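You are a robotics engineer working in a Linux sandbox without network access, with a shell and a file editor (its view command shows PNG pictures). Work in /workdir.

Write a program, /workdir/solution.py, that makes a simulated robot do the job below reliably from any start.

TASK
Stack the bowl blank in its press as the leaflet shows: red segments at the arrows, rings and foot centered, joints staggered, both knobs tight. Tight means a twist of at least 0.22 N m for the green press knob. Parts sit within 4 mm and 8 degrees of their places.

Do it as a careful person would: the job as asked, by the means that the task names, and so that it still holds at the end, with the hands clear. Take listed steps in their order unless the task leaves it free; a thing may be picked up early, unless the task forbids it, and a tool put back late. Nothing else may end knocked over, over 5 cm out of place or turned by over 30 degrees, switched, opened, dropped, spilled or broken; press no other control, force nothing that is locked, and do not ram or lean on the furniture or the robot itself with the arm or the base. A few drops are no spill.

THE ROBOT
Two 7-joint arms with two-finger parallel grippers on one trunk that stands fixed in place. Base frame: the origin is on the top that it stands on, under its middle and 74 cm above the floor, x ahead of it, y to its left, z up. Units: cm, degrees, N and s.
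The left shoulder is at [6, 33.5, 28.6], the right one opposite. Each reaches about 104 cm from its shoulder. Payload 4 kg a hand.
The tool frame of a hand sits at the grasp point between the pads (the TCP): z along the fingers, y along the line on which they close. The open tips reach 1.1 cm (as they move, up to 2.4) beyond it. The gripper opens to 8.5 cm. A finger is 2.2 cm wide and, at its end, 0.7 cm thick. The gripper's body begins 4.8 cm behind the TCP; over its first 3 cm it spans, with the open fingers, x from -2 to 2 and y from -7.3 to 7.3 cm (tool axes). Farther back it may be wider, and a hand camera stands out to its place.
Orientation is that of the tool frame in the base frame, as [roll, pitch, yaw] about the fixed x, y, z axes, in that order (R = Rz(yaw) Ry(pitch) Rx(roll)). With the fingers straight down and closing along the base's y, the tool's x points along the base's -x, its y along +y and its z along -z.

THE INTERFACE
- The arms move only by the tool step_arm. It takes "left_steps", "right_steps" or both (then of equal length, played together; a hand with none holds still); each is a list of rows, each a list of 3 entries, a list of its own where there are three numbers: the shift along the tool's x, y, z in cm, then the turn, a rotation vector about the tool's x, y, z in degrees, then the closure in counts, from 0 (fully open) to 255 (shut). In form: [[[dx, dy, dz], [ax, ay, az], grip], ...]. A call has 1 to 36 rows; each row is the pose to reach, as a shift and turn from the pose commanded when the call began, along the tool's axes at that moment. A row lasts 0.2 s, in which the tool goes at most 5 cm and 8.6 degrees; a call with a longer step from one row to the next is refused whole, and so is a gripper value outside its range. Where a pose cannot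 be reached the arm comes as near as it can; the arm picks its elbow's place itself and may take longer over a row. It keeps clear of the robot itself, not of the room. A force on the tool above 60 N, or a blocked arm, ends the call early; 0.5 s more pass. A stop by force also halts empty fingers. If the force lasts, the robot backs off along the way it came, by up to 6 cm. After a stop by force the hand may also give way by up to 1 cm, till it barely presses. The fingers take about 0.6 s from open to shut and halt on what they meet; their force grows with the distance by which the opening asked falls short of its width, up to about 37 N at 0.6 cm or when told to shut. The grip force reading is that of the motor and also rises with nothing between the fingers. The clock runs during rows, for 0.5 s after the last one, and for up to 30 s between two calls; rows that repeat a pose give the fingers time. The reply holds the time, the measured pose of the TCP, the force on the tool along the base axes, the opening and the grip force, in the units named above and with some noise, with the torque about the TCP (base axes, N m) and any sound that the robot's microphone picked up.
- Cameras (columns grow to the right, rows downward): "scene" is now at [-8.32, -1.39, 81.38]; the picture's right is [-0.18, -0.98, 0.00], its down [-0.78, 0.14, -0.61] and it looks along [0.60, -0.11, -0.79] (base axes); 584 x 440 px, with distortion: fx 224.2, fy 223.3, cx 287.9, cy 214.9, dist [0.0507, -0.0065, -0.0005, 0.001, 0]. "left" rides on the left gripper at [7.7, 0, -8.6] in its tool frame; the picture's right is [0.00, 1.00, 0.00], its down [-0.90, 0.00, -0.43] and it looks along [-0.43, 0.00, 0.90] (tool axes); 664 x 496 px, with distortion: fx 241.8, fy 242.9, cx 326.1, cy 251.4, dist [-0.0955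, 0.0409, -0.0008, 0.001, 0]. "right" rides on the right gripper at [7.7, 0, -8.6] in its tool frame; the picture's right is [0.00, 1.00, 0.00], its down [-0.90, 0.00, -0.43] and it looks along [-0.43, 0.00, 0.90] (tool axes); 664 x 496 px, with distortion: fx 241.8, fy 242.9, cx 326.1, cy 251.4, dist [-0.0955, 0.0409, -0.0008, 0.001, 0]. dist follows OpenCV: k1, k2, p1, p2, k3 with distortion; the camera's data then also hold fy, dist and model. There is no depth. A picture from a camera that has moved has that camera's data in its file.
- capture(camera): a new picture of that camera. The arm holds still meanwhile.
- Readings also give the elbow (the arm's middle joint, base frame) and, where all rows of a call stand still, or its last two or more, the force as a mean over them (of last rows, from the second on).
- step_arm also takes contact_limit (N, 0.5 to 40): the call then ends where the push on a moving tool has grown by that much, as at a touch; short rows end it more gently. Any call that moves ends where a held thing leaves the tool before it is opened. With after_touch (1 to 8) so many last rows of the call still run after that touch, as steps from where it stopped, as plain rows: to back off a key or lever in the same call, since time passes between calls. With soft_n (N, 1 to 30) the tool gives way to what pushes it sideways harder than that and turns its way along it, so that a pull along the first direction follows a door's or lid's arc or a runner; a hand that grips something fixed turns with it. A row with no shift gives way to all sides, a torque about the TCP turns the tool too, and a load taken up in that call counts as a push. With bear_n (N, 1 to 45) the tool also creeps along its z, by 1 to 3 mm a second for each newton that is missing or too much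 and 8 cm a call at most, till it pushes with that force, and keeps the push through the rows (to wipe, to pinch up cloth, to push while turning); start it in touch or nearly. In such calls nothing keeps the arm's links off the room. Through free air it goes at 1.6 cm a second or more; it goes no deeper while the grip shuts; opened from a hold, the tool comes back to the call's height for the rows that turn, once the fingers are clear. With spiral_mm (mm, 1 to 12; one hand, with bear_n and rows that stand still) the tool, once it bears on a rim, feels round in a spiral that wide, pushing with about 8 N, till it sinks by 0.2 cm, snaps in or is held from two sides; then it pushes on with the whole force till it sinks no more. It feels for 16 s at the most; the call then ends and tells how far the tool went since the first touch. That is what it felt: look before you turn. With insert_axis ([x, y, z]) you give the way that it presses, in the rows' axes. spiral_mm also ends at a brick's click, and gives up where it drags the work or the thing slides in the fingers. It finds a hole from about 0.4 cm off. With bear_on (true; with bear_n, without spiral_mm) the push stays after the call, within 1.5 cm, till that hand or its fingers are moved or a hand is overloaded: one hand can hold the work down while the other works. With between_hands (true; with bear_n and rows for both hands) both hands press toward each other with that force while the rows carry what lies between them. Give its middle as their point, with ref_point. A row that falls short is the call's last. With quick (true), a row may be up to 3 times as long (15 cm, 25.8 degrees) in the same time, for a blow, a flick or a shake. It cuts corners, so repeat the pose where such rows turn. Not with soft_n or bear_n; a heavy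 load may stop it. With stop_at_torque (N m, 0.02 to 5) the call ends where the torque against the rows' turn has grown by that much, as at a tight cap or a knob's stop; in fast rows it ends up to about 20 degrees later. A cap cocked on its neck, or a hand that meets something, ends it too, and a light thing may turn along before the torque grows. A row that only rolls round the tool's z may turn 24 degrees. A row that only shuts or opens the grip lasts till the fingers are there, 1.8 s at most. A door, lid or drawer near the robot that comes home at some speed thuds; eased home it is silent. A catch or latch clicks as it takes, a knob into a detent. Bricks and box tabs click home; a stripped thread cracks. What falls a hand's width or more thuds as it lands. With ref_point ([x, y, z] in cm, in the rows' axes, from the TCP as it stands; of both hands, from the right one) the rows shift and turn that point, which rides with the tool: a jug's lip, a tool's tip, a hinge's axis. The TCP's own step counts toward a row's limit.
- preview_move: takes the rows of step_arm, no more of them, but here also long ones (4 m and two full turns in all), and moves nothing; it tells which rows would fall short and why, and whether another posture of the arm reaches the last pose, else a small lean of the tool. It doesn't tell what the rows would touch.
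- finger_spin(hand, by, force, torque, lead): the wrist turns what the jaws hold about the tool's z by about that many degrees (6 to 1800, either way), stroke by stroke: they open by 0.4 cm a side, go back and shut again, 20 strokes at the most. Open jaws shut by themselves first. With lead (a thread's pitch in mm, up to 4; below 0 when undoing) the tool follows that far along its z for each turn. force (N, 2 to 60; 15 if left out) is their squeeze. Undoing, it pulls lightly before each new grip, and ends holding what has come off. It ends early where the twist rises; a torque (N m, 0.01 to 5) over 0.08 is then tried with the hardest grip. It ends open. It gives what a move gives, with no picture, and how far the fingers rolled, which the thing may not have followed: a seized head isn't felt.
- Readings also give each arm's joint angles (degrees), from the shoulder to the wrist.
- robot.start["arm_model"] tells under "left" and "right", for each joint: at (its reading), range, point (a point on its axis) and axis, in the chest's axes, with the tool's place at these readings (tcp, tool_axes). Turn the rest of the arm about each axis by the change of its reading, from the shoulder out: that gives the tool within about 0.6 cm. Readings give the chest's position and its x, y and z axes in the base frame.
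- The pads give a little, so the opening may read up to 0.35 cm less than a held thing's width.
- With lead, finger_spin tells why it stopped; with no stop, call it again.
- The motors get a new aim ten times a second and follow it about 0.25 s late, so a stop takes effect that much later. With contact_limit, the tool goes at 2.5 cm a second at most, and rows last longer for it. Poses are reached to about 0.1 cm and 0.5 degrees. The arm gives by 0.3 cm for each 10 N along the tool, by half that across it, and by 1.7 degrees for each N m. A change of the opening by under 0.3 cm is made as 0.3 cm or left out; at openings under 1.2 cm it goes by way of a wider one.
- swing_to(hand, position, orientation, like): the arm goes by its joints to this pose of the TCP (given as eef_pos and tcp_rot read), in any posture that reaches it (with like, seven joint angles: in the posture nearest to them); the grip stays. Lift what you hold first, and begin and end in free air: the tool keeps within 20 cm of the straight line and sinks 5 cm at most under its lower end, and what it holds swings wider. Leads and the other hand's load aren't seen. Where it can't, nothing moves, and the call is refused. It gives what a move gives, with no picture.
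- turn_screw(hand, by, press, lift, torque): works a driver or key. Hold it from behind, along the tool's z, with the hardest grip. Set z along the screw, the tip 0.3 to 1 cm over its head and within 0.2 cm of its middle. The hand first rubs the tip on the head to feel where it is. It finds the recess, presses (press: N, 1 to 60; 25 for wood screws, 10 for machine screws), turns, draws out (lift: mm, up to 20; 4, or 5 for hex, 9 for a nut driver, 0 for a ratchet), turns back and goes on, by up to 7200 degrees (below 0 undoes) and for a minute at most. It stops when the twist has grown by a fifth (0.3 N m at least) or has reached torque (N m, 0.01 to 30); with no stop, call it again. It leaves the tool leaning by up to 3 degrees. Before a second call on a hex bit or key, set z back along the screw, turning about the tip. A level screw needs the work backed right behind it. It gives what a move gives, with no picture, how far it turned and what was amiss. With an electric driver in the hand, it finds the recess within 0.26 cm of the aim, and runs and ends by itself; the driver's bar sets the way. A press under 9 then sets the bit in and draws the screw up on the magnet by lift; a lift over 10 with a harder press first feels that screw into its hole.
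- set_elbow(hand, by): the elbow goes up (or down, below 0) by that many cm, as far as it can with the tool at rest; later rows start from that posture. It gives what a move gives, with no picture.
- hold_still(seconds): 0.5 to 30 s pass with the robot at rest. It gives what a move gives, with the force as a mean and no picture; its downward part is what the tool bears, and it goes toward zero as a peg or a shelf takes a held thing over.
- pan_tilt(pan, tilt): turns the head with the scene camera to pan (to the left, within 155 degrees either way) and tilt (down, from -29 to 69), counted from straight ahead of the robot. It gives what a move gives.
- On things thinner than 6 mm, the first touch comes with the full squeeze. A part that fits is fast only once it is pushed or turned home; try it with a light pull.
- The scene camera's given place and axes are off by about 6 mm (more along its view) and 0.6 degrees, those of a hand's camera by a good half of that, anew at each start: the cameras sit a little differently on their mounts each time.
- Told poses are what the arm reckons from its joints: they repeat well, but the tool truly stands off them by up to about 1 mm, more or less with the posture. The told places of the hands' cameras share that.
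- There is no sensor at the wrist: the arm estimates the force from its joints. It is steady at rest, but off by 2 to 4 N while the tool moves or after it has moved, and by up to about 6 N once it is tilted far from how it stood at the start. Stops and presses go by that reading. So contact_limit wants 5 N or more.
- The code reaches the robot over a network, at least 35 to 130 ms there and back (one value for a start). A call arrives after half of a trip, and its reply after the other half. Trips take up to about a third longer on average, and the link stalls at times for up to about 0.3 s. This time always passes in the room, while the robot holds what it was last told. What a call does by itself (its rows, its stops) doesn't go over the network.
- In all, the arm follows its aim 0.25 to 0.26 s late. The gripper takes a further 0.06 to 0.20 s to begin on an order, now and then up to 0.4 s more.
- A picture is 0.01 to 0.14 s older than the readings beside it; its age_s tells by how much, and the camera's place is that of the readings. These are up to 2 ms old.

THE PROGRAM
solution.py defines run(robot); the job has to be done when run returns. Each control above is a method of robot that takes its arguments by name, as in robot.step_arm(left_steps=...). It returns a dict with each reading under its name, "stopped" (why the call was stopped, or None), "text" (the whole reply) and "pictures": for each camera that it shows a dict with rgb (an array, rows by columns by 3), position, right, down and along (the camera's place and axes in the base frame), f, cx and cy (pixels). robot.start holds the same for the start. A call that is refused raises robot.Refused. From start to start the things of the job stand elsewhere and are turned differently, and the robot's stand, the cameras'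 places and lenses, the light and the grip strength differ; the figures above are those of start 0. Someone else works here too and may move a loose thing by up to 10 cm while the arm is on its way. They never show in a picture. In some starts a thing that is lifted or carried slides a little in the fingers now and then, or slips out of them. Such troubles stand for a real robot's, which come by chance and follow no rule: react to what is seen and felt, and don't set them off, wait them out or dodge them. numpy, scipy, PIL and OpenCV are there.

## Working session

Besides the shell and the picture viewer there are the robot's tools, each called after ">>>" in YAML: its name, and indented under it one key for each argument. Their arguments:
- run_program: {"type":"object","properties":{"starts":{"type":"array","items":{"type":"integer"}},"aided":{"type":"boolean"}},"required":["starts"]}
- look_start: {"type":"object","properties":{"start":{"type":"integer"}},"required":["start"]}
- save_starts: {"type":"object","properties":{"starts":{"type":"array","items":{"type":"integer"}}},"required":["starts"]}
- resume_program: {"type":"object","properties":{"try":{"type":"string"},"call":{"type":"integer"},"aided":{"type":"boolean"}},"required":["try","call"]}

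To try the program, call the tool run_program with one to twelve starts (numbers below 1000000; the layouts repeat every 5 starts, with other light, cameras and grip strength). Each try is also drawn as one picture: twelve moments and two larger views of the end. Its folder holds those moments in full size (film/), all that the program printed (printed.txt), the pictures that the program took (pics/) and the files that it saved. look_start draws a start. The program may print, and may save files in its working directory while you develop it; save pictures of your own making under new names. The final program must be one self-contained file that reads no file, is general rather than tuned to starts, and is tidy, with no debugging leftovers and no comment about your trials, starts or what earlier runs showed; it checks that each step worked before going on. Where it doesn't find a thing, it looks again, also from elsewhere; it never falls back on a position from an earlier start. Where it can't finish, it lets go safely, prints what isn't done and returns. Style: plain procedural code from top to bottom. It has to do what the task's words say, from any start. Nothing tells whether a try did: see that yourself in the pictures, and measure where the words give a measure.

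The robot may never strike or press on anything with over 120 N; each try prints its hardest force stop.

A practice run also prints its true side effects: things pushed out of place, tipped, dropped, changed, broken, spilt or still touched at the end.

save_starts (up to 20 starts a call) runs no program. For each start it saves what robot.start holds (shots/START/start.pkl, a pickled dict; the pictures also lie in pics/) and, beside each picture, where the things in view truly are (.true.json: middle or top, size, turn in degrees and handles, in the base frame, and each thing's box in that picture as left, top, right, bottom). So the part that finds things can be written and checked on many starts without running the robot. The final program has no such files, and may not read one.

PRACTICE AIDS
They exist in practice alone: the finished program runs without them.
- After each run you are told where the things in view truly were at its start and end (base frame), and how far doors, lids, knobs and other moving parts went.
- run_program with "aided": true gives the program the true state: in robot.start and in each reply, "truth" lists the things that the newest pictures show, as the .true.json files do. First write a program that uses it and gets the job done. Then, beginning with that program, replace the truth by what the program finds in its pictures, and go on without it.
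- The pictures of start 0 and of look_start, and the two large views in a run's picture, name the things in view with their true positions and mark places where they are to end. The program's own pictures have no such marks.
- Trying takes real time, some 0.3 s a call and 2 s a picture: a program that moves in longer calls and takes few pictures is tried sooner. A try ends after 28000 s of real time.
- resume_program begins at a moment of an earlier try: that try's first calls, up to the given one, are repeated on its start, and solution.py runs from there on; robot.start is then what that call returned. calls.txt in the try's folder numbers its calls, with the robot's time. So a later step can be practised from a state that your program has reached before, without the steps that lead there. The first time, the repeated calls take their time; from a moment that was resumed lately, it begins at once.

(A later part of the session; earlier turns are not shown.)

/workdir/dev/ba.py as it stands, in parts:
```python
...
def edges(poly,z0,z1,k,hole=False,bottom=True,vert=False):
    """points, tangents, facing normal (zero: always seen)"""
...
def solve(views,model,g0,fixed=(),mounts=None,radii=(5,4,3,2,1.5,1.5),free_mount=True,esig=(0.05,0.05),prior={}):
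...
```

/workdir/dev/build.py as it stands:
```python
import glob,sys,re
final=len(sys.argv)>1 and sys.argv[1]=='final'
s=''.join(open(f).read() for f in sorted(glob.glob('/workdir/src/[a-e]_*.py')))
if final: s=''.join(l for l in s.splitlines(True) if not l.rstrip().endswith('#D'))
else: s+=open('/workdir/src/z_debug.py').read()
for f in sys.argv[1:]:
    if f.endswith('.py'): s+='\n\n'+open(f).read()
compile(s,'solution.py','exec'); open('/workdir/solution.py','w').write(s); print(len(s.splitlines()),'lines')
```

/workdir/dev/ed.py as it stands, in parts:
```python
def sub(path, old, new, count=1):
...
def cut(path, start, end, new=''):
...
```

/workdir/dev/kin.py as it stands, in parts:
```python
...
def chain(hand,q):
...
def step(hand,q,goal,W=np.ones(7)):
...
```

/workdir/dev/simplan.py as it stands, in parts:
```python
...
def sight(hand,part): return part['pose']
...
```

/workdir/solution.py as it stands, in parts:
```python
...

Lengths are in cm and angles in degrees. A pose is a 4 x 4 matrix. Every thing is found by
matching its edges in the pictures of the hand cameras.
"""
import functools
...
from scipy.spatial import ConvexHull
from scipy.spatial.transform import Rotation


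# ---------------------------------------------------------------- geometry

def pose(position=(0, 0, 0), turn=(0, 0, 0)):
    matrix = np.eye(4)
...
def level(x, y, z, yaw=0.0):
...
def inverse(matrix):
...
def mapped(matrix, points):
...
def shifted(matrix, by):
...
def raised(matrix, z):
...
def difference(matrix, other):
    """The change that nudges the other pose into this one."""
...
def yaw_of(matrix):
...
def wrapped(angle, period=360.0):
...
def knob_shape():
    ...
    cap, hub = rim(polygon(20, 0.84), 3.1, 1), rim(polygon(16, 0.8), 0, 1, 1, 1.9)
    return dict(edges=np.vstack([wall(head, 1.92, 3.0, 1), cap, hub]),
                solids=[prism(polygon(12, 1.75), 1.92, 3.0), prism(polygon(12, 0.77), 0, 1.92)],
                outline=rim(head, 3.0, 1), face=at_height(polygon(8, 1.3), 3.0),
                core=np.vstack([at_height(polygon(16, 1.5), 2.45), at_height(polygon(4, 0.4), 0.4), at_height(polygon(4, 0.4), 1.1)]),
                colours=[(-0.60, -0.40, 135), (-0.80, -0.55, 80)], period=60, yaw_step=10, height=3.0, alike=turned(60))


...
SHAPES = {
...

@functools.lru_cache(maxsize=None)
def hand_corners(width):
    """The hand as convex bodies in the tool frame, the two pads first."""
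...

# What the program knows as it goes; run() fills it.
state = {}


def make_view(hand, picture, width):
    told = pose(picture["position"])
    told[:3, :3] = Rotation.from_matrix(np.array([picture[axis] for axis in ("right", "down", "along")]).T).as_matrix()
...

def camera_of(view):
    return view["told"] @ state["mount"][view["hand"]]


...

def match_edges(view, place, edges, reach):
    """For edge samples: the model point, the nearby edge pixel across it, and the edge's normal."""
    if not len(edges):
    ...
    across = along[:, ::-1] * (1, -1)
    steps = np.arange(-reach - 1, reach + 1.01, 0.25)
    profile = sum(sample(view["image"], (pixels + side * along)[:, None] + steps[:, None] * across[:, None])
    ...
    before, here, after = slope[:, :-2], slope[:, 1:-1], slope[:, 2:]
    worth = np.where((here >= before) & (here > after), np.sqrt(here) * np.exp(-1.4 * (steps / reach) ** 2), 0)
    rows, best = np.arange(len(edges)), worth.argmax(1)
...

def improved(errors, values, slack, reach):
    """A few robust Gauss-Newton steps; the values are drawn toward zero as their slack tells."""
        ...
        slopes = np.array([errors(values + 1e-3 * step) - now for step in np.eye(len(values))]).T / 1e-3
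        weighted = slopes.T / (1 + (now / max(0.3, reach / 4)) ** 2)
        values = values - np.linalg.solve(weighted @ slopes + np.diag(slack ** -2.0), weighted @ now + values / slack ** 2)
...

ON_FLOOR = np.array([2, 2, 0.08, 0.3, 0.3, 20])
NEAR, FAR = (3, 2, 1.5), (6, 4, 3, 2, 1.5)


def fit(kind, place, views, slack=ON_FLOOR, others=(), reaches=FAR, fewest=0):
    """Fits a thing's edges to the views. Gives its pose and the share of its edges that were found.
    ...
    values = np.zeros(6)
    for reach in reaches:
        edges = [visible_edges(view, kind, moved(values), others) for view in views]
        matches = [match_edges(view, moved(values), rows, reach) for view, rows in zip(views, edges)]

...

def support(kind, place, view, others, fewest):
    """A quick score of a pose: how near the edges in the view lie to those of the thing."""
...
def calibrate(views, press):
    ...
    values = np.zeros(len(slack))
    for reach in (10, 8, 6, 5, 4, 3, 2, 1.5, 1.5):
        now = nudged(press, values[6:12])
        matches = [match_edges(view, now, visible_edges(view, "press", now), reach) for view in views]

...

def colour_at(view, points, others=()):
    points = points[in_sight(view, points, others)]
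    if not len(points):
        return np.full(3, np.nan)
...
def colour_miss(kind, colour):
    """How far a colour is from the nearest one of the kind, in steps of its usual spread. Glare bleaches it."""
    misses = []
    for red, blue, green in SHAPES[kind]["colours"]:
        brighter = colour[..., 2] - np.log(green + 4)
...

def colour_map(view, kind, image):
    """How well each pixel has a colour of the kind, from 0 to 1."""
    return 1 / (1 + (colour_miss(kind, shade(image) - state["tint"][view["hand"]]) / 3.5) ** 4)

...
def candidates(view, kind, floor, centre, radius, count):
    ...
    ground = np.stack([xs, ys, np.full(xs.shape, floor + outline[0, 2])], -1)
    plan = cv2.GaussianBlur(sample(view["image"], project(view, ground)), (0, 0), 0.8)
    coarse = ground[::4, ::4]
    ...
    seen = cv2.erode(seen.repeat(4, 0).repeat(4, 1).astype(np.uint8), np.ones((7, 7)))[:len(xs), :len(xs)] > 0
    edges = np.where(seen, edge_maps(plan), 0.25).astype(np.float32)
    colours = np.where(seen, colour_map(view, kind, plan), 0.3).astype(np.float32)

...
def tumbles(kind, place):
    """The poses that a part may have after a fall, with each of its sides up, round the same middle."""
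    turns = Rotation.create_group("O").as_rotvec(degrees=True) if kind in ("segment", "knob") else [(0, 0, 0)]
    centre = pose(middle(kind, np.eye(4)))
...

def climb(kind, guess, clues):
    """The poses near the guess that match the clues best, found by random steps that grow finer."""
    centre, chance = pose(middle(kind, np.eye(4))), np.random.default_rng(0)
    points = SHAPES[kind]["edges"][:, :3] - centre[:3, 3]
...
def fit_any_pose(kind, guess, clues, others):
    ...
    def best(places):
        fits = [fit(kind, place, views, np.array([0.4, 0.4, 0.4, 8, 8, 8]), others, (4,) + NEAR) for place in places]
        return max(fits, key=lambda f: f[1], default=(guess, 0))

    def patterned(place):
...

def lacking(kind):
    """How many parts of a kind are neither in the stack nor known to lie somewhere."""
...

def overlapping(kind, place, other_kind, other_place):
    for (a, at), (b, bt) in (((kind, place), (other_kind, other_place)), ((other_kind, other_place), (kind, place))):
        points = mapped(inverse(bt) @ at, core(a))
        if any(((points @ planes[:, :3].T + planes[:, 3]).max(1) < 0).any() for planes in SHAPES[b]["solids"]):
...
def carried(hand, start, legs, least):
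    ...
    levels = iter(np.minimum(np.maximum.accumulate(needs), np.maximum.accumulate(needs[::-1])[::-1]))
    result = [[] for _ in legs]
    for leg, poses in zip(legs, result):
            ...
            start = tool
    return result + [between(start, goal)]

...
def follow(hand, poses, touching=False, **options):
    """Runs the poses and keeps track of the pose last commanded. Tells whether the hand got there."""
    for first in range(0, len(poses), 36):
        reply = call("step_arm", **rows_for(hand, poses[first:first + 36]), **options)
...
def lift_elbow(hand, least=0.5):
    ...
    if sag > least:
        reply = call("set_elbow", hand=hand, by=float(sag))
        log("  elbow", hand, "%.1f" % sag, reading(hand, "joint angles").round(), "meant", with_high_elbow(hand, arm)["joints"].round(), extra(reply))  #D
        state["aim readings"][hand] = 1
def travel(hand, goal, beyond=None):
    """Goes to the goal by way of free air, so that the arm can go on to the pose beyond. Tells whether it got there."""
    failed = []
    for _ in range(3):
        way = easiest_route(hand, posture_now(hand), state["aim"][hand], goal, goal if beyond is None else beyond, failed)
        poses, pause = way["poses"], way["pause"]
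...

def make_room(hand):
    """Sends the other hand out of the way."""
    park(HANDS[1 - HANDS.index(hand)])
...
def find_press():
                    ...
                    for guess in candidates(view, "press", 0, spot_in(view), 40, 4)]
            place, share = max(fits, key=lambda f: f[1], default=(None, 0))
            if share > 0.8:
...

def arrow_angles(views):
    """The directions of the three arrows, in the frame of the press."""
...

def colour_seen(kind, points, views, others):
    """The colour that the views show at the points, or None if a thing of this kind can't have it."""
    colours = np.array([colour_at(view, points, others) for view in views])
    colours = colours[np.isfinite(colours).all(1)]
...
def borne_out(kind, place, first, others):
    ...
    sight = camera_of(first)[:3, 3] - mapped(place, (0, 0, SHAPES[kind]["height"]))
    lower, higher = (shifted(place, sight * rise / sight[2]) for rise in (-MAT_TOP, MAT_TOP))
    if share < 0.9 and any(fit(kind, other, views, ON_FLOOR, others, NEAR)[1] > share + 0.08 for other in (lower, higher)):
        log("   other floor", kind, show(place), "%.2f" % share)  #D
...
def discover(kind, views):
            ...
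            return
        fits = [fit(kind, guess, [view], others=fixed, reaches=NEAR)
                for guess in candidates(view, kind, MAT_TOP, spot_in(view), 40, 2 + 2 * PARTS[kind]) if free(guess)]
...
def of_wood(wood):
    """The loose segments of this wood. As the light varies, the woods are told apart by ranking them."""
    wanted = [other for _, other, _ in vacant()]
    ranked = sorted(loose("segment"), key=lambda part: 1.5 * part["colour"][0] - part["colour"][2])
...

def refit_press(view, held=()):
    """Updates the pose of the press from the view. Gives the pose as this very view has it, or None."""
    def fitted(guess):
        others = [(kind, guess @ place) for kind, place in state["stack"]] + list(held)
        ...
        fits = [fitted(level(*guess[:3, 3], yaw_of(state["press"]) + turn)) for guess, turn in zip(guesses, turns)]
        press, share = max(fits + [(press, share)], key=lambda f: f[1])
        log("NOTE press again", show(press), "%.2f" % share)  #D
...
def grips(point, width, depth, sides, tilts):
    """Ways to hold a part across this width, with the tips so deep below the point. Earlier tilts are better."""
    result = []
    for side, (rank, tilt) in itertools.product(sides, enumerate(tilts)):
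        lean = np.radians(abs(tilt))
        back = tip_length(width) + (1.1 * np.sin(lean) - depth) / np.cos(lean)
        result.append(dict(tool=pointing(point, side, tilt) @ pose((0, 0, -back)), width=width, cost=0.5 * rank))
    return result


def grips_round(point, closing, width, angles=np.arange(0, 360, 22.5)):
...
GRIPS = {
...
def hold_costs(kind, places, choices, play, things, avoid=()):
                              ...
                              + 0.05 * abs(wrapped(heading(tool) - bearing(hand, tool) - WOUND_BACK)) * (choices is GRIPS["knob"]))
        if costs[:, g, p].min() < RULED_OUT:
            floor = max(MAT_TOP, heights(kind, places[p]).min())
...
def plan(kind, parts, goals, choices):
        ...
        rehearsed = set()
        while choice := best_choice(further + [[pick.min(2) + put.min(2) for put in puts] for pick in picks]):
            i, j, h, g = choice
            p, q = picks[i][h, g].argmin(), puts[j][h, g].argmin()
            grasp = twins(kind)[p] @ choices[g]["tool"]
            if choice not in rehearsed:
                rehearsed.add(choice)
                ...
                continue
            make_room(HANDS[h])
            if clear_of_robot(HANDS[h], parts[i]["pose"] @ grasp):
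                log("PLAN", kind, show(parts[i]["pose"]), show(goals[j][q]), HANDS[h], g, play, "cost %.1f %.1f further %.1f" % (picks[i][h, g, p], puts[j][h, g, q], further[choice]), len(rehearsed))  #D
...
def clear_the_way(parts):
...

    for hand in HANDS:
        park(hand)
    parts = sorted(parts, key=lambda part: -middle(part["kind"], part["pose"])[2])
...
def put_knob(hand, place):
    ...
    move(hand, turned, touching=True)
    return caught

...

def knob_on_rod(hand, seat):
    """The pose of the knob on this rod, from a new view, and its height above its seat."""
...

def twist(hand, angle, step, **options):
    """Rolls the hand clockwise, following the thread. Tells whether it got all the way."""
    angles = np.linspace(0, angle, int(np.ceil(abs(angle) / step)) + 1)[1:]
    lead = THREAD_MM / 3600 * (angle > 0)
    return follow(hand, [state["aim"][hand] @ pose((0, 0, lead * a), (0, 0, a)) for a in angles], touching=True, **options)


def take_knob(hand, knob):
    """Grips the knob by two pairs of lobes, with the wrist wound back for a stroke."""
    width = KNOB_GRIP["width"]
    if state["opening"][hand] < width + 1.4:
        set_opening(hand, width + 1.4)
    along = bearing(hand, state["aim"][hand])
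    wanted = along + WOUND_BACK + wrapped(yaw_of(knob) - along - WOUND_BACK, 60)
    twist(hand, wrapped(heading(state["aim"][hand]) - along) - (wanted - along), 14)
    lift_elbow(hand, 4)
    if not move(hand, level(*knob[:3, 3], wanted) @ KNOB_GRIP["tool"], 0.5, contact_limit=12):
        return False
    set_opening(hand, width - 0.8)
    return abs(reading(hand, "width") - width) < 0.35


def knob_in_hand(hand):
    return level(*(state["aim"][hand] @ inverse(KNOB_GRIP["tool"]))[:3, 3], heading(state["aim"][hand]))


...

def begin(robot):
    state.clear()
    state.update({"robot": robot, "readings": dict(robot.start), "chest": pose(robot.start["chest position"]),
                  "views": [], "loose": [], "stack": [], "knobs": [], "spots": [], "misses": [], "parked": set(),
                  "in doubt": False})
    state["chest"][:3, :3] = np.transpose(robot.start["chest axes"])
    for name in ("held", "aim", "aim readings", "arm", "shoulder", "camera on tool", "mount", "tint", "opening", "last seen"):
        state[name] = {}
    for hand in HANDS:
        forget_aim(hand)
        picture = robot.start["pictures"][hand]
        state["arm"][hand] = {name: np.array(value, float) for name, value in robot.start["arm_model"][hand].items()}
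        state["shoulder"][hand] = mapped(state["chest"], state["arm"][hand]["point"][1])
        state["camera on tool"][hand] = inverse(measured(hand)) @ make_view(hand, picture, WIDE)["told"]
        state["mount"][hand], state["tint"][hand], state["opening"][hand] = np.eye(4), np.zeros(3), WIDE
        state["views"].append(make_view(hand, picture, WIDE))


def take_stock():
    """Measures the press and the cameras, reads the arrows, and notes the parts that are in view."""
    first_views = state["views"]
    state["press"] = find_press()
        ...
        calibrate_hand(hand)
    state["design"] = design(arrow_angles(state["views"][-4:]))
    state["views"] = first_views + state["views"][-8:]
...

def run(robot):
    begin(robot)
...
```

```bash
cd /workdir && cat > dev/lint.py <<'EOF'
import ast,sys,builtins,collections
src=open('/workdir/solution.py').read(); tree=ast.parse(src)
top={}
for n in tree.body:
    if isinstance(n,ast.FunctionDef): top[n.name]=n.lineno
    elif isinstance(n,ast.Assign):
        for t in n.targets:
            for x in ast.walk(t):
                if isinstance(x,ast.Name): top[x.id]=n.lineno
    elif isinstance(n,(ast.Import,ast.ImportFrom)):
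        for a in n.names: top[a.asname or a.name]=n.lineno
loads=collections.Counter(x.id for x in ast.walk(tree) if isinstance(x,ast.Name) and isinstance(x.ctx,ast.Load))
print('unused top:',[k for k in top if not loads[k]])
for f in [n for n in tree.body if isinstance(n,ast.FunctionDef)]:
    st={x.id for x in ast.walk(f) if isinstance(x,ast.Name) and isinstance(x.ctx,ast.Store)}|{a.arg for x in ast.walk(f) if isinstance(x,ast.arguments) for a in x.args+x.kwonlyargs+[y for y in (x.vararg,x.kwarg) if y]}|{x.name for x in ast.walk(f) if isinstance(x,(ast.FunctionDef,ast.ExceptHandler)) and x is not f and x.name}
    ld={x.id for x in ast.walk(f) if isinstance(x,ast.Name) and isinstance(x.ctx,ast.Load)}
    if st-ld-{'_'}: print('unused local',f.name,st-ld-{'_'})
    if st&(set(top)|set(dir(builtins)))-{'_'}: print('shadow',f.name,st&(set(top)|set(dir(builtins))))
    und=ld-st-set(top)-set(dir(builtins))
    if und: print('UNDEFINED',f.name,und)
    late=[n for n in ld-st if n in top and top[n]>f.lineno]
    if late: print('later',f.name,late)
L=src.splitlines(); print(len(L),'lines; over 120:',sum(len(l)>120 for l in L),'max',max(map(len,L)))
if len(sys.argv)>1:
    for i,l in enumerate(L):
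        if len(l)>120: print(i+1,len(l),l)
EOF
python3 dev/build.py final; python3 dev/lint.py v; cat dev/ed.py
```

```text
1793 lines
unused top: ['run']
shadow hand_corners {'bodies'}
shadow match_edges {'reach'}
shadow improved {'reach'}
shadow fit {'reach'}
shadow calibrate {'reach'}
shadow colour_miss {'misses'}
shadow candidates {'plan'}
unused local carried {'poses'}
unused local lift_elbow {'reply'}
shadow borne_out {'lower'}
shadow plan {'pick'}
shadow put_knob {'turned'}
1793 lines; over 120: 44 max 134
180 134                 core=np.vstack([at_height(polygon(16, 1.5), 2.45), at_height(polygon(4, 0.4), 0.4), at_height(polygon(4, 0.4), 1.1)]),
242 126     finger = [(half, tip - 3.6), (half + 1.5, tip - 3.6), (half + 3.1, tip - 4.9), (half + 3.1, tip - 5.6), (half, tip - 5.6)]
243 127     links = [(half, tip - 5.0), (half + 3.1, tip - 5.0), (6.4 + 0.15 * (width - 2.4), -6.9), (4.0, -10), (0.5, -10), (0.5, -8)]
268 121                 dist=picture.get("dist", np.zeros(5)), tool=told @ inverse(state["camera on tool"].get(hand, np.eye(4))))
303 129         inward, outward = np.where(rate < -1e-9, cross, 0).max(1).clip(0), np.where(rate >= -1e-9, cross, 1).min(1).clip(None, 1)
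371 123         values = values - np.linalg.solve(weighted @ slopes + np.diag(slack ** -2.0), weighted @ now + values / slack ** 2)
413 122     return max((fit(kind, guess, [view], slack, others, (4,) + NEAR, fewest) for guess in ranked[:6]), key=lambda f: f[1])
444 133     return np.median(shade(sample(cv2.blur(view["image"], (3, 3)), project(view, points)[None])[0]), 0) - state["tint"][view["hand"]]
530 132     return edges, sides, np.array([~shadowed(edges[:, :3], 100 * side, np.eye(4), SHAPES[kind]["solids"], -0.02) for side in sides])
554 127     return np.array([place @ centre @ pose(turn=turn) @ inverse(centre) for turn in [*turns] + [(90, 0, 0)] * (kind == "bar")])
590 124         place, share = best([top @ pose(turn=(x, y, 0)) @ inverse(top) @ place for x in (-15, 0, 15) for y in (-15, 0, 15)])
641 129     return np.array([np.resize(planes @ inverse(place), (24, 4)) for kind, place in things for planes in SHAPES[kind]["solids"]])
654 128 BULGES = np.array([(0, 0, 0, 8.3), (0, 3.2, -6, 9.5), (0, -3.2, -6, 9.5), (8, 0, -11, 7.7), (0, 0, -18, 11.2), (0, 0, -31, 11)])
678 127     return min((np.linalg.norm(points - shoulder[:2], axis=1) - BULGES[:, 3]).min() for shoulder in state["shoulder"].values())
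690 122     return (RULED_OUT * (not 27.2 < length < 71.5 or wrist_bend > 114 or gap < 0) + 0.4 * max(0, 33 - length, length - 63)
700 130     gaps = [min((points @ planes[:, :3].T + planes[:, 3]).max(1).min(), (solids[..., :3] @ body.T + solids[..., 3:]).max(1).min())
721 121     """The postures along the poses. Like the robot, it turns the joints as little as it can, and none beyond its end."""
727 125             step[free] = np.linalg.lstsq(arm["rates"][:, free], wanted - arm["rates"][:, ~free] @ step[~free], rcond=None)[0]
750 122     """The cost of a posture: joints near their ends, a twisted arm, an elbow low over the bench, the hand at a column."""
753 128     return (RULED_OUT * (arm["stuck"] or arm["elbow"] < 40) + 8 * (margins < 1).sum() + 0.15 * np.maximum(0, 20 - margins).sum()
812 121     """The easiest way to the goal and on beyond it: either way round, upright or not, with a pause to lift the elbow."""
915 122         way = easiest_route(hand, posture_now(hand), state["aim"][hand], goal, goal if beyond is None else beyond, failed)
1081 125     views = [first] + [view for view in state["views"] if view is not first and in_sight(view, outline, others).mean() > 0.6]
1085 123     if share < 0.9 and any(fit(kind, other, views, ON_FLOOR, others, NEAR)[1] > share + 0.08 for other in (lower, higher)):
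1125 122     """Adds the parts of a kind that lie round the spot in any pose, as views from all sides show, until all are known."""
1142 123         useful = [clue for clue in clues if in_sight(clue["view"], mapped(guess, core(kind)), surroundings()).mean() > 0.6]
1171 121     """Looks for parts of a kind until all are known: in the latest views, from over each spot, and from all round it."""
1191 131     return {"pale": ranked[:wanted.count("pale")], "red": others[:wanted.count("red")], "dark": others[wanted.count("red"):]}[wood]
1231 129     return [dict(tool=axis @ pointing((0, 0, 0), side, angle) @ pose((0, 0, beyond - tip_length(width))), width=width, cost=cost)
1245 134     "segment": [grip for closing, width in (("x", 2.4), ("y", 4.0), ("z", 2.2)) for grip in grips_round((0, 0, 1.1), closing, width)],
1254 131 HALFWAY = {"segment": [(1, 0, 0), (-1, 0, 0), (-0.26, 0.97, 0)], "knob": [(0, 1, 0)], "bar": [(0, 0.77, -0.64), (0, -0.77, -0.64)]}
1263 126         if tool[2, 2] > -0.45 or abs(tool[2, 1]) > 0.7 or any(np.linalg.norm(difference(tool, other)) < 7 for other in avoid):
1268 131                               + 0.05 * abs(wrapped(heading(tool) - bearing(hand, tool) - WOUND_BACK)) * (choices is GRIPS["knob"]))
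1303 129                 further[choice] += max(0, reach_cost(HANDS[h], [parts[i]["pose"] @ grasp, goals[j][q] @ choices[g]["tool"]]) - 3)
1307 125                 return dict(part=parts[i], index=j, goal=goals[j][q], hand=HANDS[h], grip=choices[g], grasp=grasp, play=play)
1345 124         guesses = [nudged(part["pose"], np.array([x, y, 0, 0, 0, yaw])) for x in steps for y in steps for yaw in (-6, 0, 6)]
1346 122         place, share = max((place, share), best_fit(kind, part["pose"], guesses, view, slack, others), key=lambda f: f[1])
1461 125         return min(apart(other["pose"], part["pose"]) - radius_of(part["kind"]) for part in parts) - radius_of(other["kind"])
1475 123     return move(hand, shifted(outside, (0, 0, 0.9)), 0.3, touching=True, contact_limit=7) and lower(hand, place, 0.9) < 0.4
1494 127     follow(hand, [tool_for(hand, sunk @ level(0, 0, 0, -angle)) for angle in range(8, STROKE + 1, 8)], touching=True, bear_n=5)
1514 121     guesses = [state["press"] @ seat @ level(0, 0, z, yaw) for z in (-0.3, 0, 0.3, 0.6, 0.9) for yaw in range(0, 60, 10)]
1525 123     return follow(hand, [state["aim"][hand] @ pose((0, 0, lead * a), (0, 0, a)) for a in angles], touching=True, **options)
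1571 121     """Turns a gripped knob on in short steps, by one stroke at most. Gives how far it went if it ended tight, else None.
1755 126     for name in ("held", "aim", "aim readings", "arm", "shoulder", "camera on tool", "mount", "tint", "opening", "last seen"):
def sub(path, old, new, count=1):
    s=open(path).read()
    assert s.count(old)>=1, (path, old[:60])
    assert count!=1 or s.count(old)==1, (path, 'many', old[:60])
    open(path,'w').write(s.replace(old,new))
def cut(path, start, end, new=''):
    s=open(path).read(); i=s.index(start); j=s.index(end,i) if end else len(s)
    open(path,'w').write(s[:i]+new+s[j:])
A,B,C,D,T=['/workdir/src/'+f for f in ('a_shapes.py','b_vision.py','c_motion.py','d_find.py','e_task.py')]
```

```bash
cd /workdir && cat > /tmp/tidy.py <<'EOF'
from ed import *
# ---- a
sub(A, '''Lengths are in cm and angles in degrees. A pose is a 4 x 4 matrix. Every thing is found by
matching its edges in the pictures of the hand cameras.
''', '''The program measures the press and reads its arrows, fills the seats of the leaflet one by one,
and tightens the two knobs in turn. Every thing is found by matching its edges in the pictures
of the hand cameras. Each part is looked at before it is taken, in the hand, and in its seat.

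Lengths are in cm and angles in degrees. A pose is a 4 x 4 matrix.
''')
sub(A, '''    return dict(edges=np.vstack([wall(head, 1.92, 3.0, 1), cap, hub]),
''', '''    inside = [at_height(polygon(16, 1.5), 2.45), at_height(polygon(4, 0.4), 0.4), at_height(polygon(4, 0.4), 1.1)]
    return dict(edges=np.vstack([wall(head, 1.92, 3.0, 1), cap, hub]),
''')
sub(A, '''face=at_height(polygon(8, 1.3), 3.0),
                core=np.vstack([at_height(polygon(16, 1.5), 2.45), at_height(polygon(4, 0.4), 0.4), at_height(polygon(4, 0.4), 1.1)]),
''', '''face=at_height(polygon(8, 1.3), 3.0), core=np.vstack(inside),
''')
cut(A, '    finger = [(half, tip - 3.6)', '@functools.lru_cache(maxsize=None)\ndef hand_solids', '''    finger = [(half + y, tip - z) for y, z in ((0, 3.6), (1.5, 3.6), (3.1, 4.9), (3.1, 5.6), (0, 5.6))]
    knuckle = (6.4 + 0.15 * (width - 2.4), -6.9)
    links = [(half, tip - 5.0), (half + 3.1, tip - 5.0), knuckle, (4.0, -10), (0.5, -10), (0.5, -8)]
    jaws = [[(x, side * y, z) for x in (-depth, depth) for y, z in outline]
            for outline, depth in ((pad, 1.1), (finger, 1.4), (links, 1.95)) for side in (-1, 1)]
    palm = [(x, y, z) for x, y in rectangle(2, 4) for z in (-5.6, -10)]
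    wrist = [(x, y, z) for x, y in polygon(12, 4.2) for z in (-8.5, -31)]
    camera = [(x, y, z) for x in (3, 10) for y in (-2.3, 2.3) for z in (-8.5, -14)]
    return [np.array(body, float) for body in jaws + [palm, wrist, camera]]


''')
sub(A, '''from scipy.spatial.transform import Rotation

''', '''from scipy.spatial.transform import Rotation

# What the program knows as it goes; begin() tells what it holds.
state = {}

''')
# ---- b
sub(B, '''# What the program knows as it goes; run() fills it.
state = {}


''', '')
cut(B, '    told = pose(picture["position"])', '\n\ndef camera_of', '''    """A picture with its lens, the told pose of its camera, and the pose and opening of the hand that took it."""
    told = pose(picture["position"])
    told[:3, :3] = Rotation.from_matrix(np.array([picture[axis] for axis in ("right", "down", "along")]).T).as_matrix()
    lens = picture["f"], picture.get("fy", picture["f"]), picture["cx"], picture["cy"]
    return dict(image=np.asarray(picture["rgb"], np.float32), lens=lens, dist=picture.get("dist", np.zeros(5)),
                told=told, tool=told @ inverse(state["camera on tool"].get(hand, np.eye(4))),
                hand=hand, width=round(width, 1))
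''')
sub(B, '''        inward, outward = np.where(rate < -1e-9, cross, 0).max(1).clip(0), np.where(rate >= -1e-9, cross, 1).min(1).clip(None, 1)
''', '''        inward = np.where(rate < -1e-9, cross, 0).max(1).clip(0)
        outward = np.where(rate >= -1e-9, cross, 1).min(1).clip(None, 1)
''')
sub(B, 'def match_edges(view, place, edges, reach):', 'def match_edges(view, place, edges, span):')
sub(B, 'the nearby edge pixel across it, and the edge\'s normal', 'an edge pixel within span pixels across it, and the edge\'s normal')
sub(B, 'np.arange(-reach - 1, reach + 1.01, 0.25)', 'np.arange(-span - 1, span + 1.01, 0.25)')
sub(B, '(steps / reach)', '(steps / span)')
sub(B, 'def improved(errors, values, slack, reach):', 'def improved(errors, values, slack, span):')
sub(B, 'max(0.3, reach / 4)', 'max(0.3, span / 4)')
sub(B, '''        values = values - np.linalg.solve(weighted @ slopes + np.diag(slack ** -2.0), weighted @ now + values / slack ** 2)
''', '''        stiffness = weighted @ slopes + np.diag(slack ** -2.0)
        values = values - np.linalg.solve(stiffness, weighted @ now + values / slack ** 2)
''')
sub(B, '''ON_FLOOR = np.array([2, 2, 0.08, 0.3, 0.3, 20])
NEAR''', '''# The slack of a part that stands level, and the spans in pixels within which a fit looks for edges, round by round.
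ON_FLOOR = np.array([2, 2, 0.08, 0.3, 0.3, 20])
NEAR''')
sub(B, 'reaches=FAR', 'spans=FAR'); sub(B, 'for reach in reaches:', 'for span in spans:')
sub(B, 'rows, reach) for', 'rows, span) for'); sub(B, 'improved(errors, values, slack, reach)', 'improved(errors, values, slack, span)', 2)
sub(B, 'for reach in (10,', 'for span in (10,'); sub(B, 'now), reach) for', 'now), span) for')
for f in (D, T): sub(f, 'reaches=NEAR', 'spans=NEAR')
sub(B, '''    return max((fit(kind, guess, [view], slack, others, (4,) + NEAR, fewest) for guess in ranked[:6]), key=lambda f: f[1])
''', '''    return best_of(fit(kind, guess, [view], slack, others, (4,) + NEAR, fewest) for guess in ranked[:6])
''')
sub(B, '''def support(kind''', '''def best_of(fits):
    return max(fits, key=lambda pair: pair[1], default=(None, 0))


def support(kind''')
sub(B, '''def colour_at(view, points, others=()):
''', '''def colour_at(view, points, others=()):
    """The colour that the view shows at the points, freed of the camera's cast."""
''')
sub(B, '''    return np.median(shade(sample(cv2.blur(view["image"], (3, 3)), project(view, points)[None])[0]), 0) - state["tint"][view["hand"]]
''', '''    pixels = sample(cv2.blur(view["image"], (3, 3)), project(view, points)[None])[0]
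    return np.median(shade(pixels), 0) - state["tint"][view["hand"]]
''')
cut(B, '    misses = []\n', '\n\ndef colour_map', '''    squares = []
    for red, blue, green in SHAPES[kind]["colours"]:
        brighter = colour[..., 2] - np.log(green + 4)
        fade, vivid = np.exp(-0.85 * np.maximum(brighter, 0)), np.hypot(red, blue)
        squares.append(((colour[..., 0] - red * fade) / (0.035 + 0.09 * vivid)) ** 2
                       + ((colour[..., 1] - blue * fade) / (0.05 + 0.1 * vivid)) ** 2 + (brighter / 0.3) ** 2)
    return np.sqrt(np.min(squares, 0))
''')
sub(B, '    plan = cv2.Gauss', '    overhead = cv2.Gauss'); sub(B, 'edge_maps(plan)', 'edge_maps(overhead)'); sub(B, 'kind, plan)', 'kind, overhead)')
sub(B, '''    return edges, sides, np.array([~shadowed(edges[:, :3], 100 * side, np.eye(4), SHAPES[kind]["solids"], -0.02) for side in sides])
''', '''    hidden = [shadowed(edges[:, :3], 100 * side, np.eye(4), SHAPES[kind]["solids"], -0.02) for side in sides]
    return edges, sides, ~np.array(hidden)
''')
cut(B, '    turns = Rotation.create_group', '\n\ndef climb', '''    turns = [(0, 0, 0), (90, 0, 0)] if kind == "bar" else [(0, 0, 0)]
    if kind in ("segment", "knob"):
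        turns = Rotation.create_group("O").as_rotvec(degrees=True)
    centre = pose(middle(kind, np.eye(4)))
    return np.array([place @ centre @ pose(turn=turn) @ inverse(centre) for turn in turns])
''')
sub(B, '''        return max(fits, key=lambda f: f[1], default=(guess, 0))
''', '''        return best_of(fits) if fits else (guess, 0)
''')
sub(B, '''        place, share = best([top @ pose(turn=(x, y, 0)) @ inverse(top) @ place for x in (-15, 0, 15) for y in (-15, 0, 15)])
''', '''        leans = [pose(turn=(x, y, 0)) for x in (-15, 0, 15) for y in (-15, 0, 15)]
        place, share = best([top @ lean @ inverse(top) @ place for lean in leans])
''')
# ---- c
sub(C, '''    return np.array([np.resize(planes @ inverse(place), (24, 4)) for kind, place in things for planes in SHAPES[kind]["solids"]])
''', '''    return np.array([np.resize(planes @ inverse(place), (24, 4))
                     for kind, place in things for planes in SHAPES[kind]["solids"]])
''')
sub(C, '''(8, 0, -11, 7.7), (0, 0, -18''', '''(8, 0, -11, 7.7),
                   (0, 0, -18''')
sub(C, '''    return min((np.linalg.norm(points - shoulder[:2], axis=1) - BULGES[:, 3]).min() for shoulder in state["shoulder"].values())
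''', '''    return min((np.linalg.norm(points - shoulder[:2], axis=1) - BULGES[:, 3]).min()
               for shoulder in state["shoulder"].values())
''')
sub(C, '''gap < 0) + 0.4 * max(0, 33 - length, length - 63)
            + 0.2 * max(0, np.degrees(rise) - 80) + 0.15 * max(0, wrist_bend - 95, 20 - wrist_bend)
            + 0.06 * max(0, roll - 135) + 0.3 * max(0, 8 - gap) + 2 * max(0, 2.5 - gap))''', '''gap < 0)
            + 0.4 * max(0, 33 - length, length - 63) + 0.2 * max(0, np.degrees(rise) - 80)
            + 0.15 * max(0, wrist_bend - 95, 20 - wrist_bend) + 0.06 * max(0, roll - 135)
            + 0.3 * max(0, 8 - gap) + 2 * max(0, 2.5 - gap))''')
sub(C, '''.max(1).min(), (solids[..., :3] @ body.T''', '''.max(1).min(),
                (solids[..., :3] @ body.T''')
sub(C, 'The postures along the poses. Like the robot, it turns the joints as little as it can, and none beyond its end.', 'The postures along the poses. Like the robot, it turns the joints as little as it can, within their ranges.')
sub(C, '''            step[free] = np.linalg.lstsq(arm["rates"][:, free], wanted - arm["rates"][:, ~free] @ step[~free], rcond=None)[0]
''', '''            rest = wanted - arm["rates"][:, ~free] @ step[~free]
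            step[free] = np.linalg.lstsq(arm["rates"][:, free], rest, rcond=None)[0]
''')
sub(C, 'an elbow low over the bench, the hand at a column', 'a low elbow, the hand at a column')
sub(C, '''8 * (margins < 1).sum() + 0.15 * np.maximum(0, 20 - margins).sum()
            + 0.0003 * (arm["joints"][[2, 4]] ** 2).sum() + 0.4 * max(0, 50 - arm["elbow"])
            + 5 * max''', '''8 * (margins < 1).sum()
            + 0.15 * np.maximum(0, 20 - margins).sum() + 0.0003 * (arm["joints"][[2, 4]] ** 2).sum()
            + 0.4 * max(0, 50 - arm["elbow"]) + 5 * max''')
sub(C, 'The easiest way to the goal and on beyond it: either way round, upright or not, with a pause to lift the elbow.', 'The easiest way to the goal and beyond: either way round, upright or not, with a pause to lift the elbow.')
cut(C, '    result = [[] for _ in legs]', '    return result + [between(start, goal)]', '''    result = []
    for leg in legs:
        result.append([])
        for tool in leg:
            tool = raised(tool, next(levels))
            result[-1] += between(start, tool, stride=4.5, swing=8.5) + [tool] * int(tool[2, 3] > start[2, 3] + 2)
            start = tool
''')
sub(C, 'reply = call("set_elbow"', 'call("set_elbow"')
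sub(C, '["joints"].round(), extra(reply))  #D', '["joints"].round(), extra(state["readings"]))  #D')
sub(C, '''    failed = []
    for _ in range(3):
        way = easiest_route(hand, posture_now(hand), state["aim"][hand], goal, goal if beyond is None else beyond, failed)''', '''    beyond, failed = goal if beyond is None else beyond, []
    for _ in range(3):
        way = easiest_route(hand, posture_now(hand), state["aim"][hand], goal, beyond, failed)''')
sub(C, '''    """Runs the poses and keeps track of the pose last commanded. Tells whether the hand got there."""
''', '''    """Runs the poses. Tells whether the hand got there.

    Rows count from the pose last commanded, which the robot doesn't tell. So the program keeps it
    as the aim, and refines it by the mean of the readings taken in free air.
    """
''')
# ---- d
sub(D, 'place, share = max(fits, key=lambda f: f[1], default=(None, 0))', 'place, share = best_of(fits)')
sub(D, 'press, share = max(fits + [(press, share)], key=lambda f: f[1])', 'press, share = best_of(fits + [(press, share)])')
sub(D, '''    views = [first] + [view for view in state["views"] if view is not first and in_sight(view, outline, others).mean() > 0.6]
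''', '''    views = [first] + [view for view in state["views"]
                       if view is not first and in_sight(view, outline, others).mean() > 0.6]
''')
sub(D, '''    lower, higher = (shifted(place, sight * rise / sight[2]) for rise in (-MAT_TOP, MAT_TOP))
    if share < 0.9 and any(fit(kind, other, views, ON_FLOOR, others, NEAR)[1] > share + 0.08 for other in (lower, higher)):''', '''    off_the_mat = [shifted(place, sight * rise / sight[2]) for rise in (-MAT_TOP, MAT_TOP)]
    if share < 0.9 and any(fit(kind, other, views, ON_FLOOR, others, NEAR)[1] > share + 0.08 for other in off_the_mat):''')
sub(D, 'Adds the parts of a kind that lie round the spot in any pose, as views from all sides show, until all are known.', 'Adds the parts of a kind that views from all sides show round the spot, in any pose, until all are known.')
sub(D, '''        useful = [clue for clue in clues if in_sight(clue["view"], mapped(guess, core(kind)), surroundings()).mean() > 0.6]
''', '''        points = mapped(guess, core(kind))
        useful = [clue for clue in clues if in_sight(clue["view"], points, surroundings()).mean() > 0.6]
''')
sub(D, 'in the latest views, from over each spot, and from all round it.', 'in the latest views, from over each spot, then all round it.')
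cut(D, '    wanted = [other for _, other, _ in vacant()]', '\n\ndef refit_press', '''    pale, red = (sum(other == name for _, other, _ in vacant()) for name in ("pale", "red"))
    ranked = sorted(loose("segment"), key=lambda part: 1.5 * part["colour"][0] - part["colour"][2])
    others = sorted(ranked[pale:], key=lambda part: -part["colour"][0] - 0.3 * part["colour"][2])
    return {"pale": ranked[:pale], "red": others[:red], "dark": others[red:]}[wood]
''')
cut(D, 'def arrow_angles(views):', '\n\ndef colour_seen', '''def arrow_angles():
    """The directions of the three arrows in the frame of the press, from the latest views or else from new ones."""
    def redness(angle, views):
        points = mapped(state["press"] @ level(0, 0, FENCE_TOP, angle), [(3.1, 0.3, 0), (3.1, -0.3, 0), (3.8, 0, 0)])
        colours = np.array([colour_at(view, points) for view in views])
        return np.nanmean(colours[:, 0] + 0.5 * colours[:, 1])

    for views in itertools.chain([state["views"][-4:]], views_over([state["press"][:3, 3]])):
        scores = np.array([redness(angle, views) for angle in range(0, 360, 30)])
        first = int(np.argmax(scores.reshape(3, 4).min(0)))
        log("arrows", scores, first * 30)  #D
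        if scores[first::4].min() > np.median(scores) + 0.1:
            return 30 * first + np.array([0, 120, 240])
    raise RuntimeError("the arrows of the press were not seen")
''')
# ---- e
sub(T, 'design(arrow_angles(state["views"][-4:]))', 'design(arrow_angles())')
sub(T, '''    return [dict(tool=axis @ pointing((0, 0, 0), side, angle) @ pose((0, 0, beyond - tip_length(width))), width=width, cost=cost)
''', '''    return [dict(tool=axis @ pointing((0, 0, 0), side, angle) @ pose((0, 0, beyond - tip_length(width))),
                 width=width, cost=cost)
''')
sub(T, '''("z", 2.2)) for grip in grips_round''', '''("z", 2.2))
                for grip in grips_round''')
sub(T, '''HALFWAY = {"segment": [(1, 0, 0), (-1, 0, 0), (-0.26, 0.97, 0)], "knob": [(0, 1, 0)], "bar": [(0, 0.77, -0.64), (0, -0.77, -0.64)]}
''', '''HALFWAY = {
    "segment": [(1, 0, 0), (-1, 0, 0), (-0.26, 0.97, 0)],
    "bar": [(0, 0.77, -0.64), (0, -0.77, -0.64)],
    "knob": [(0, 1, 0)],
}
''')
cut(T, '        if tool[2, 2] > -0.45 or', '        if costs[:, g, p].min() < RULED_OUT:', '''        too_flat = tool[2, 2] > -0.45 or abs(tool[2, 1]) > 0.7
        if too_flat or any(np.linalg.norm(difference(tool, other)) < 7 for other in avoid):
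            continue
        for h, hand in enumerate(HANDS):
            costs[h, g, p] = (strain(hand, tool) + 0.5 * strain(hand, raised(tool, TRAVEL_Z)) + 3 * abs(tool[2, 1])
                              + 0.002 * abs(wrapped(heading(tool) - heading(state["aim"][hand]))))
            if choices is GRIPS["knob"]:
                costs[h, g, p] += 0.05 * abs(wrapped(heading(tool) - bearing(hand, tool) - WOUND_BACK))
''')
sub(T, '[[pick.min(2) + put.min(2) for put in puts] for pick in picks]', '[[take.min(2) + put.min(2) for put in puts] for take in picks]')
sub(T, '''            grasp = twins(kind)[p] @ choices[g]["tool"]
''', '''            hand, part, goal, grip = HANDS[h], parts[i], goals[j][q], choices[g]
            grasp = twins(kind)[p] @ grip["tool"]
''')
sub(T, 'reach_cost(HANDS[h], [parts[i]["pose"] @ grasp, goals[j][q] @ choices[g]["tool"]])', 'reach_cost(hand, [part["pose"] @ grasp, goal @ grip["tool"]])')
sub(T, '''make_room(HANDS[h])
            if clear_of_robot(HANDS[h], parts[i]["pose"] @ grasp):''', '''make_room(hand)
            if clear_of_robot(hand, part["pose"] @ grasp):''')
sub(T, 'dict(part=parts[i], index=j, goal=goals[j][q], hand=HANDS[h], grip=choices[g], grasp=grasp, play=play)', 'dict(hand=hand, part=part, goal=goal, grip=grip, grasp=grasp, play=play)')
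sub(T, '''np.array([x, y, 0, 0, 0, yaw])) for x in steps for y in steps for yaw in (-6, 0, 6)]
        place, share = max((place, share), best_fit(kind, part["pose"], guesses, view, slack, others), key=lambda f: f[1])''', '''np.array([x, y, 0, 0, 0, yaw]))
                   for x in steps for y in steps for yaw in (-6, 0, 6)]
        place, share = best_of([(place, share), best_fit(kind, part["pose"], guesses, view, slack, others)])''')
sub(T, '''        return min(apart(other["pose"], part["pose"]) - radius_of(part["kind"]) for part in parts) - radius_of(other["kind"])
''', '''        return min(apart(other["pose"], part["pose"]) - radius_of(part["kind"]) - radius_of(other["kind"])
                   for part in parts)
''')
sub(T, '''    return move(hand, shifted(outside, (0, 0, 0.9)), 0.3, touching=True, contact_limit=7) and lower(hand, place, 0.9) < 0.4
''', '''    entered = move(hand, shifted(outside, (0, 0, 0.9)), 0.3, touching=True, contact_limit=7)
    return entered and lower(hand, place, 0.9) < 0.4
''')
cut(T, '    follow(hand, [tool_for(hand, sunk', '    return caught', '''    stroke = [tool_for(hand, sunk @ level(0, 0, 0, -angle)) for angle in range(8, STROKE + 1, 8)]
    follow(hand, stroke, touching=True, bear_n=5)
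    forget_aim(hand)
    started = state["aim"][hand]
    move(hand, shifted(started, (0, 0, 0.3)), 0.1, touching=True)
    log("knob pull %.2f" % apart(measured(hand), started))  #D
    caught = measured(hand)[2, 3] - started[2, 3] < 0.17
    move(hand, started, touching=True)
''')
cut(T, 'def knob_on_rod(hand, seat):', 'def take_knob', '''def twist(hand, angle, step, **options):
    """Rolls the hand clockwise, following the thread. Tells whether it got all the way."""
    angles = np.linspace(0, angle, int(np.ceil(abs(angle) / step)) + 1)[1:]
    lead = THREAD_MM / 3600 * (angle > 0)
    poses = [state["aim"][hand] @ pose((0, 0, lead * turn), (0, 0, turn)) for turn in angles]
    return follow(hand, poses, touching=True, **options)


def knob_on_rod(hand, seat):
    """The pose of the knob on this rod and its height above its seat, from a new view or else from other sides."""
    onward = np.copysign(40, wrapped(heading(state["aim"][hand]) - bearing(hand, state["aim"][hand])))
    for _ in range(4):
        view = look(hand)
        refit_press(view, [("knob", state["press"] @ seat)])
        seated = state["press"] @ seat
        guesses = [seated @ level(0, 0, z, yaw) for z in (-0.3, 0, 0.3, 0.6, 0.9) for yaw in range(0, 60, 10)]
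        place, share = best_fit("knob", seated, guesses, view, np.array([0.3, 0.3, 0.3, 1, 1, 20]))
        log("knob seen", show(inverse(state["press"]) @ place), "%.2f" % share)  #D
        if share > 0.6:
            return level(*place[:3, 3], yaw_of(place)), place[2, 3] - seat[2, 3]
        twist(hand, onward, 14)
    raise RuntimeError("a knob is not seen on its rod")


''')
sub(T, '''Turns a gripped knob on in short steps, by one stroke at most. Gives how far it went if it ended tight, else None.''', '''Turns a gripped knob in short steps, a stroke at most. Gives how far it went if it ended tight, else None.''')
cut(T, 'def begin(robot):', '    for hand in HANDS:\n        forget_aim', '''def begin(robot):
    """Fills the state with what is known at the start."""
    state.clear()
    state.update({
        "robot": robot,
        "readings": dict(robot.start),
        "chest": pose(robot.start["chest position"]),
        "parked": set(),        # the hands that are out of the way
        "views": [],            # the latest views that still hold
        "loose": [],            # the parts known to lie on the bench
        "spots": [],            # where parts have lain
        "last seen": {},        # by kind: where a search should begin
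        "misses": [],           # the grasps that have failed
        "stack": [],            # the parts in the press
        "in doubt": False,      # whether the stack needs another look
        "knobs": [],            # the hand and the seat of each knob that is on its rod
    })
    state["chest"][:3, :3] = np.transpose(robot.start["chest axes"])
    by_hand = ("arm", "shoulder", "aim", "aim readings", "opening", "held", "camera on tool", "mount", "tint")
    state.update({name: {} for name in by_hand})
''')
cut(T, 'def run(robot):', None, '''def give_up(trouble):
    """Tells what isn't done, sets down what a hand holds, and lets go."""
    print(f"Not finished: {trouble}.")
    for kind in reversed(PARTS):
        if unplaced(kind):
            print(f"Not in the press: {unplaced(kind)} x {kind}.")
    print("The knobs are not known to be tight.")
    for hand in set(HANDS) - state["parked"]:
        if hand in state["held"]:
            set_down(hand, state["held"][hand]["origin"])
        else:
            let_go(hand, 1.4)


def run(robot):
    begin(robot)
    try:
        take_stock()
        build()
        clamp()
        print("The blank is stacked and both knobs are tight.")
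    except (RuntimeError, robot.Refused) as trouble:
        give_up(trouble)
    for hand in HANDS:
        park(hand)
''')
cut(C, 'def lacking(kind):', '\n\ndef overlapping', '''def unplaced(kind):
    return PARTS[kind] - sum(other == kind for other, _ in state["stack"])


def lacking(kind):
    """How many parts of a kind are neither in the stack nor known to lie somewhere."""
    return unplaced(kind) - len(loose(kind))
''')
EOF
PYTHONPATH=dev python3 /tmp/tidy.py && python3 dev/build.py final && python3 dev/lint.py v; grep -n 'lambda f:\|"index"\|knobs"\]' solution.py; python3 --version
```

```text
1868 lines
unused top: ['run']
1868 lines; over 120: 0 max 120
1663:    for hand, seat in state["knobs"][::-1] * 7:
1756:        state["knobs"].append((hand, seat))
Python 3.13.15
```

```bash
cd /workdir && python3 dev/build.py && cd dev && timeout 500 python3 simplan.py 2 1 q 2>&1 | tail -8 | cut -c1-200; cd ..; python3 dev/build.py
```

```text
1930 lines
  File "<string>", line 1804, in bring
  File "<string>", line 1765, in verdicts
  File "<string>", line 1254, in refit_press
  File "<string>", line 1252, in fitted
  File "<string>", line 398, in fit
  File "<string>", line 334, in visible_edges
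  File "<string>", line 277, in camera_of
TypeError: 'NoneType' object is not subscriptable
1930 lines
```

```bash
cd /workdir && cat dev/simplan.py | head -70
```

```text
from h import *
import h, sys
n=int(sys.argv[1]); seed=int(sys.argv[2]); rng=np.random.default_rng(seed); quiet=len(sys.argv)>3
s,t=shot(n)
class R:
    class Refused(Exception): pass
    start=s
    def __init__(self): self.q={k:np.array(s[k+'_joint angles'],float) for k in HANDS}; self.worst=[]
    def rep(self,text=''):
        r=dict(stopped=None,text=text)
        for k in HANDS:
            a=posture(k,self.q[k]); r[k+'_joint angles']=self.q[k]; r[k+'_eef_pos']=a['tool'][:3,3]; r[k+'_tcp_rot']=Rotation.from_matrix(a['tool'][:3,:3]).as_euler('xyz',degrees=True); r[k+'_elbow']=np.array([0,0,a['elbow']]); r[k+'_contact_force']=np.zeros(3); r[k+'_width']=state['opening'][k]
        return r
    def step_arm(self,**kw):
        for k in HANDS:
            if k+'_steps' in kw:
                P=[state['aim'][k]@pose(r[0],r[1]) for r in kw[k+'_steps']]
                path=rehearse(k,posture(k,self.q[k]),P+[P[-1]]); self.q[k]=path[-1]['joints']
                self.worst.append((max(discomfort(k,a) for a in path),min(a['elbow'] for a in path)))
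        return self.rep()
    def set_elbow(self,hand,by): self.q[hand]=with_high_elbow(hand,posture(hand,self.q[hand]))['joints']; return self.rep()
    def preview_move(self,**kw): return dict(text='')
    def swing_to(self,hand,position,like,orientation):
        print('SWING',hand,self.q[hand].round())
        T=pose(position); T[:3,:3]=Rotation.from_euler('xyz',orientation,degrees=True).as_matrix()
        self.q[hand]=rehearse(hand,posture(hand,np.array(like,float)),[T]*6)[-1]['joints']; return self.rep()
def log(*a):
    if str(a[0]).startswith(('NOTE',) if quiet else ('PLAN','  tr','NOTE')): print(*a)
h.log=log; h.extra=lambda r:''
r=R(); begin(r); state['readings'].update(r.rep()); [forget_aim(k) for k in HANDS]
names={'large glued ring':'large ring','small glued ring':'small ring','bowl foot':'foot'}
for x in t:
    k=names.get(x['name'],x['name'])
    if k=='bowl press': state['press']=level(*x['centre'][:2],0,x['yaw'])
lg=open(glob.glob(f'/workdir/runs/016_start{ {0:4,1:1,2:2,3:3,4:4}[n%5] }/log.txt')[0]).read()
import re
COL={'red':(0.6,-0.28,4.7),'dark':(0.27,-0.2,4.6),'pale':(0.04,-0.08,5.4)}
for m in re.finditer(r'found ([a-z ]+) \(([-\d.]+) ([-\d.]+) [-\d.]+ \| yaw ([-\d.]+)',lg):
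    k=m[1]; c=COL.get(k.split()[0],(0,0,0)); k='segment' if 'segment' in k else k; P=level(float(m[2]),float(m[3]),0.9,float(m[4]))
    if lacking(k) and abs(P[1,3]-8)>2 and not any(overlapping(k,P,*th) for th in surroundings()): state['loose'].append(dict(kind=k,pose=P,colour=np.array(c)+rng.normal(0,.01,3),share=1,astray=False))
state['spots']=[(p['kind'],p['pose']) for p in state['loose']]
print({k:lacking(k) for k in PARTS if lacking(k)})
if seed:
    for part in rng.choice(state['loose'],5):
        for _ in range(50):
            P=nudged(part['pose'],np.r_[rng.uniform(-7,7,2),0,0,0,rng.uniform(-180,180) if seed>100 else rng.uniform(-10,10)])
            if np.linalg.norm(cloud([(part['kind'],P)])[:,None,:2]-cloud(surroundings(part))[None,:,:2],axis=2).min()>0.6 and not any(overlapping(part['kind'],P,*th) for th in surroundings(part)) and np.hypot(P[0,3]-6,P[1,3]+33)>10.5: part['pose']=P; break
    if seed>200:
        for part,down in zip(rng.choice(loose('segment'),3,replace=False),[(1,0,0),(-1,0,0),(-0.26,0.97,0)]): part['pose']=part['pose']@lying('segment',down); part['astray']=True
        part=loose('knob')[0]; part['pose']=part['pose']@lying('knob',[(0,0,1),(0.87,0,-0.5)][seed%2]); part['astray']=True
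h.survey=lambda k:None
def sight(hand,part): return part['pose']
h.sight_loose=sight; h.holding=lambda hand:True
last={}
_pick=pick
def pk(job): last['part']=job['part']; return _pick(job)
h.pick=pk
_sd=set_down
def sd(hand,place):
    _sd(hand,place); k=last['part']['kind']; up=on_mat(k,place); state['loose'].append(dict(last['part'],pose=place if up is None else up,astray=up is None))
h.set_down=sd
def dl(hand,seat):
    g=tool_for(hand,state['press']@seat)
    if not reach(hand,shifted(g,(0,0,hover_height(state['held'][hand]['kind'],seat)+1.5)),g): print('NOT REACHED')
    move(hand,g)
    if not quiet: print('      ',r.q[hand].round())
    return True
h.deliver=dl; h.sits=lambda *a:True; h.look=lambda *a:None; h.run_down=lambda *a:None; h.clamp=lambda:None; h.checkpoint=lambda:None; h.show=show
_cw=clear_the_way
def cw(parts):
```

```bash
cd /workdir && sed -i 's/h.sits=lambda \*a:True/h.verdicts=lambda *a:np.array([1])/' dev/simplan.py && cd dev && timeout 500 python3 simplan.py 2 1 q 2>&1 | tail -5 | cut -c1-200
```

```text
{}
2 1 worst 28.5 lowest elbow 47.5 placed 18 t 60
```

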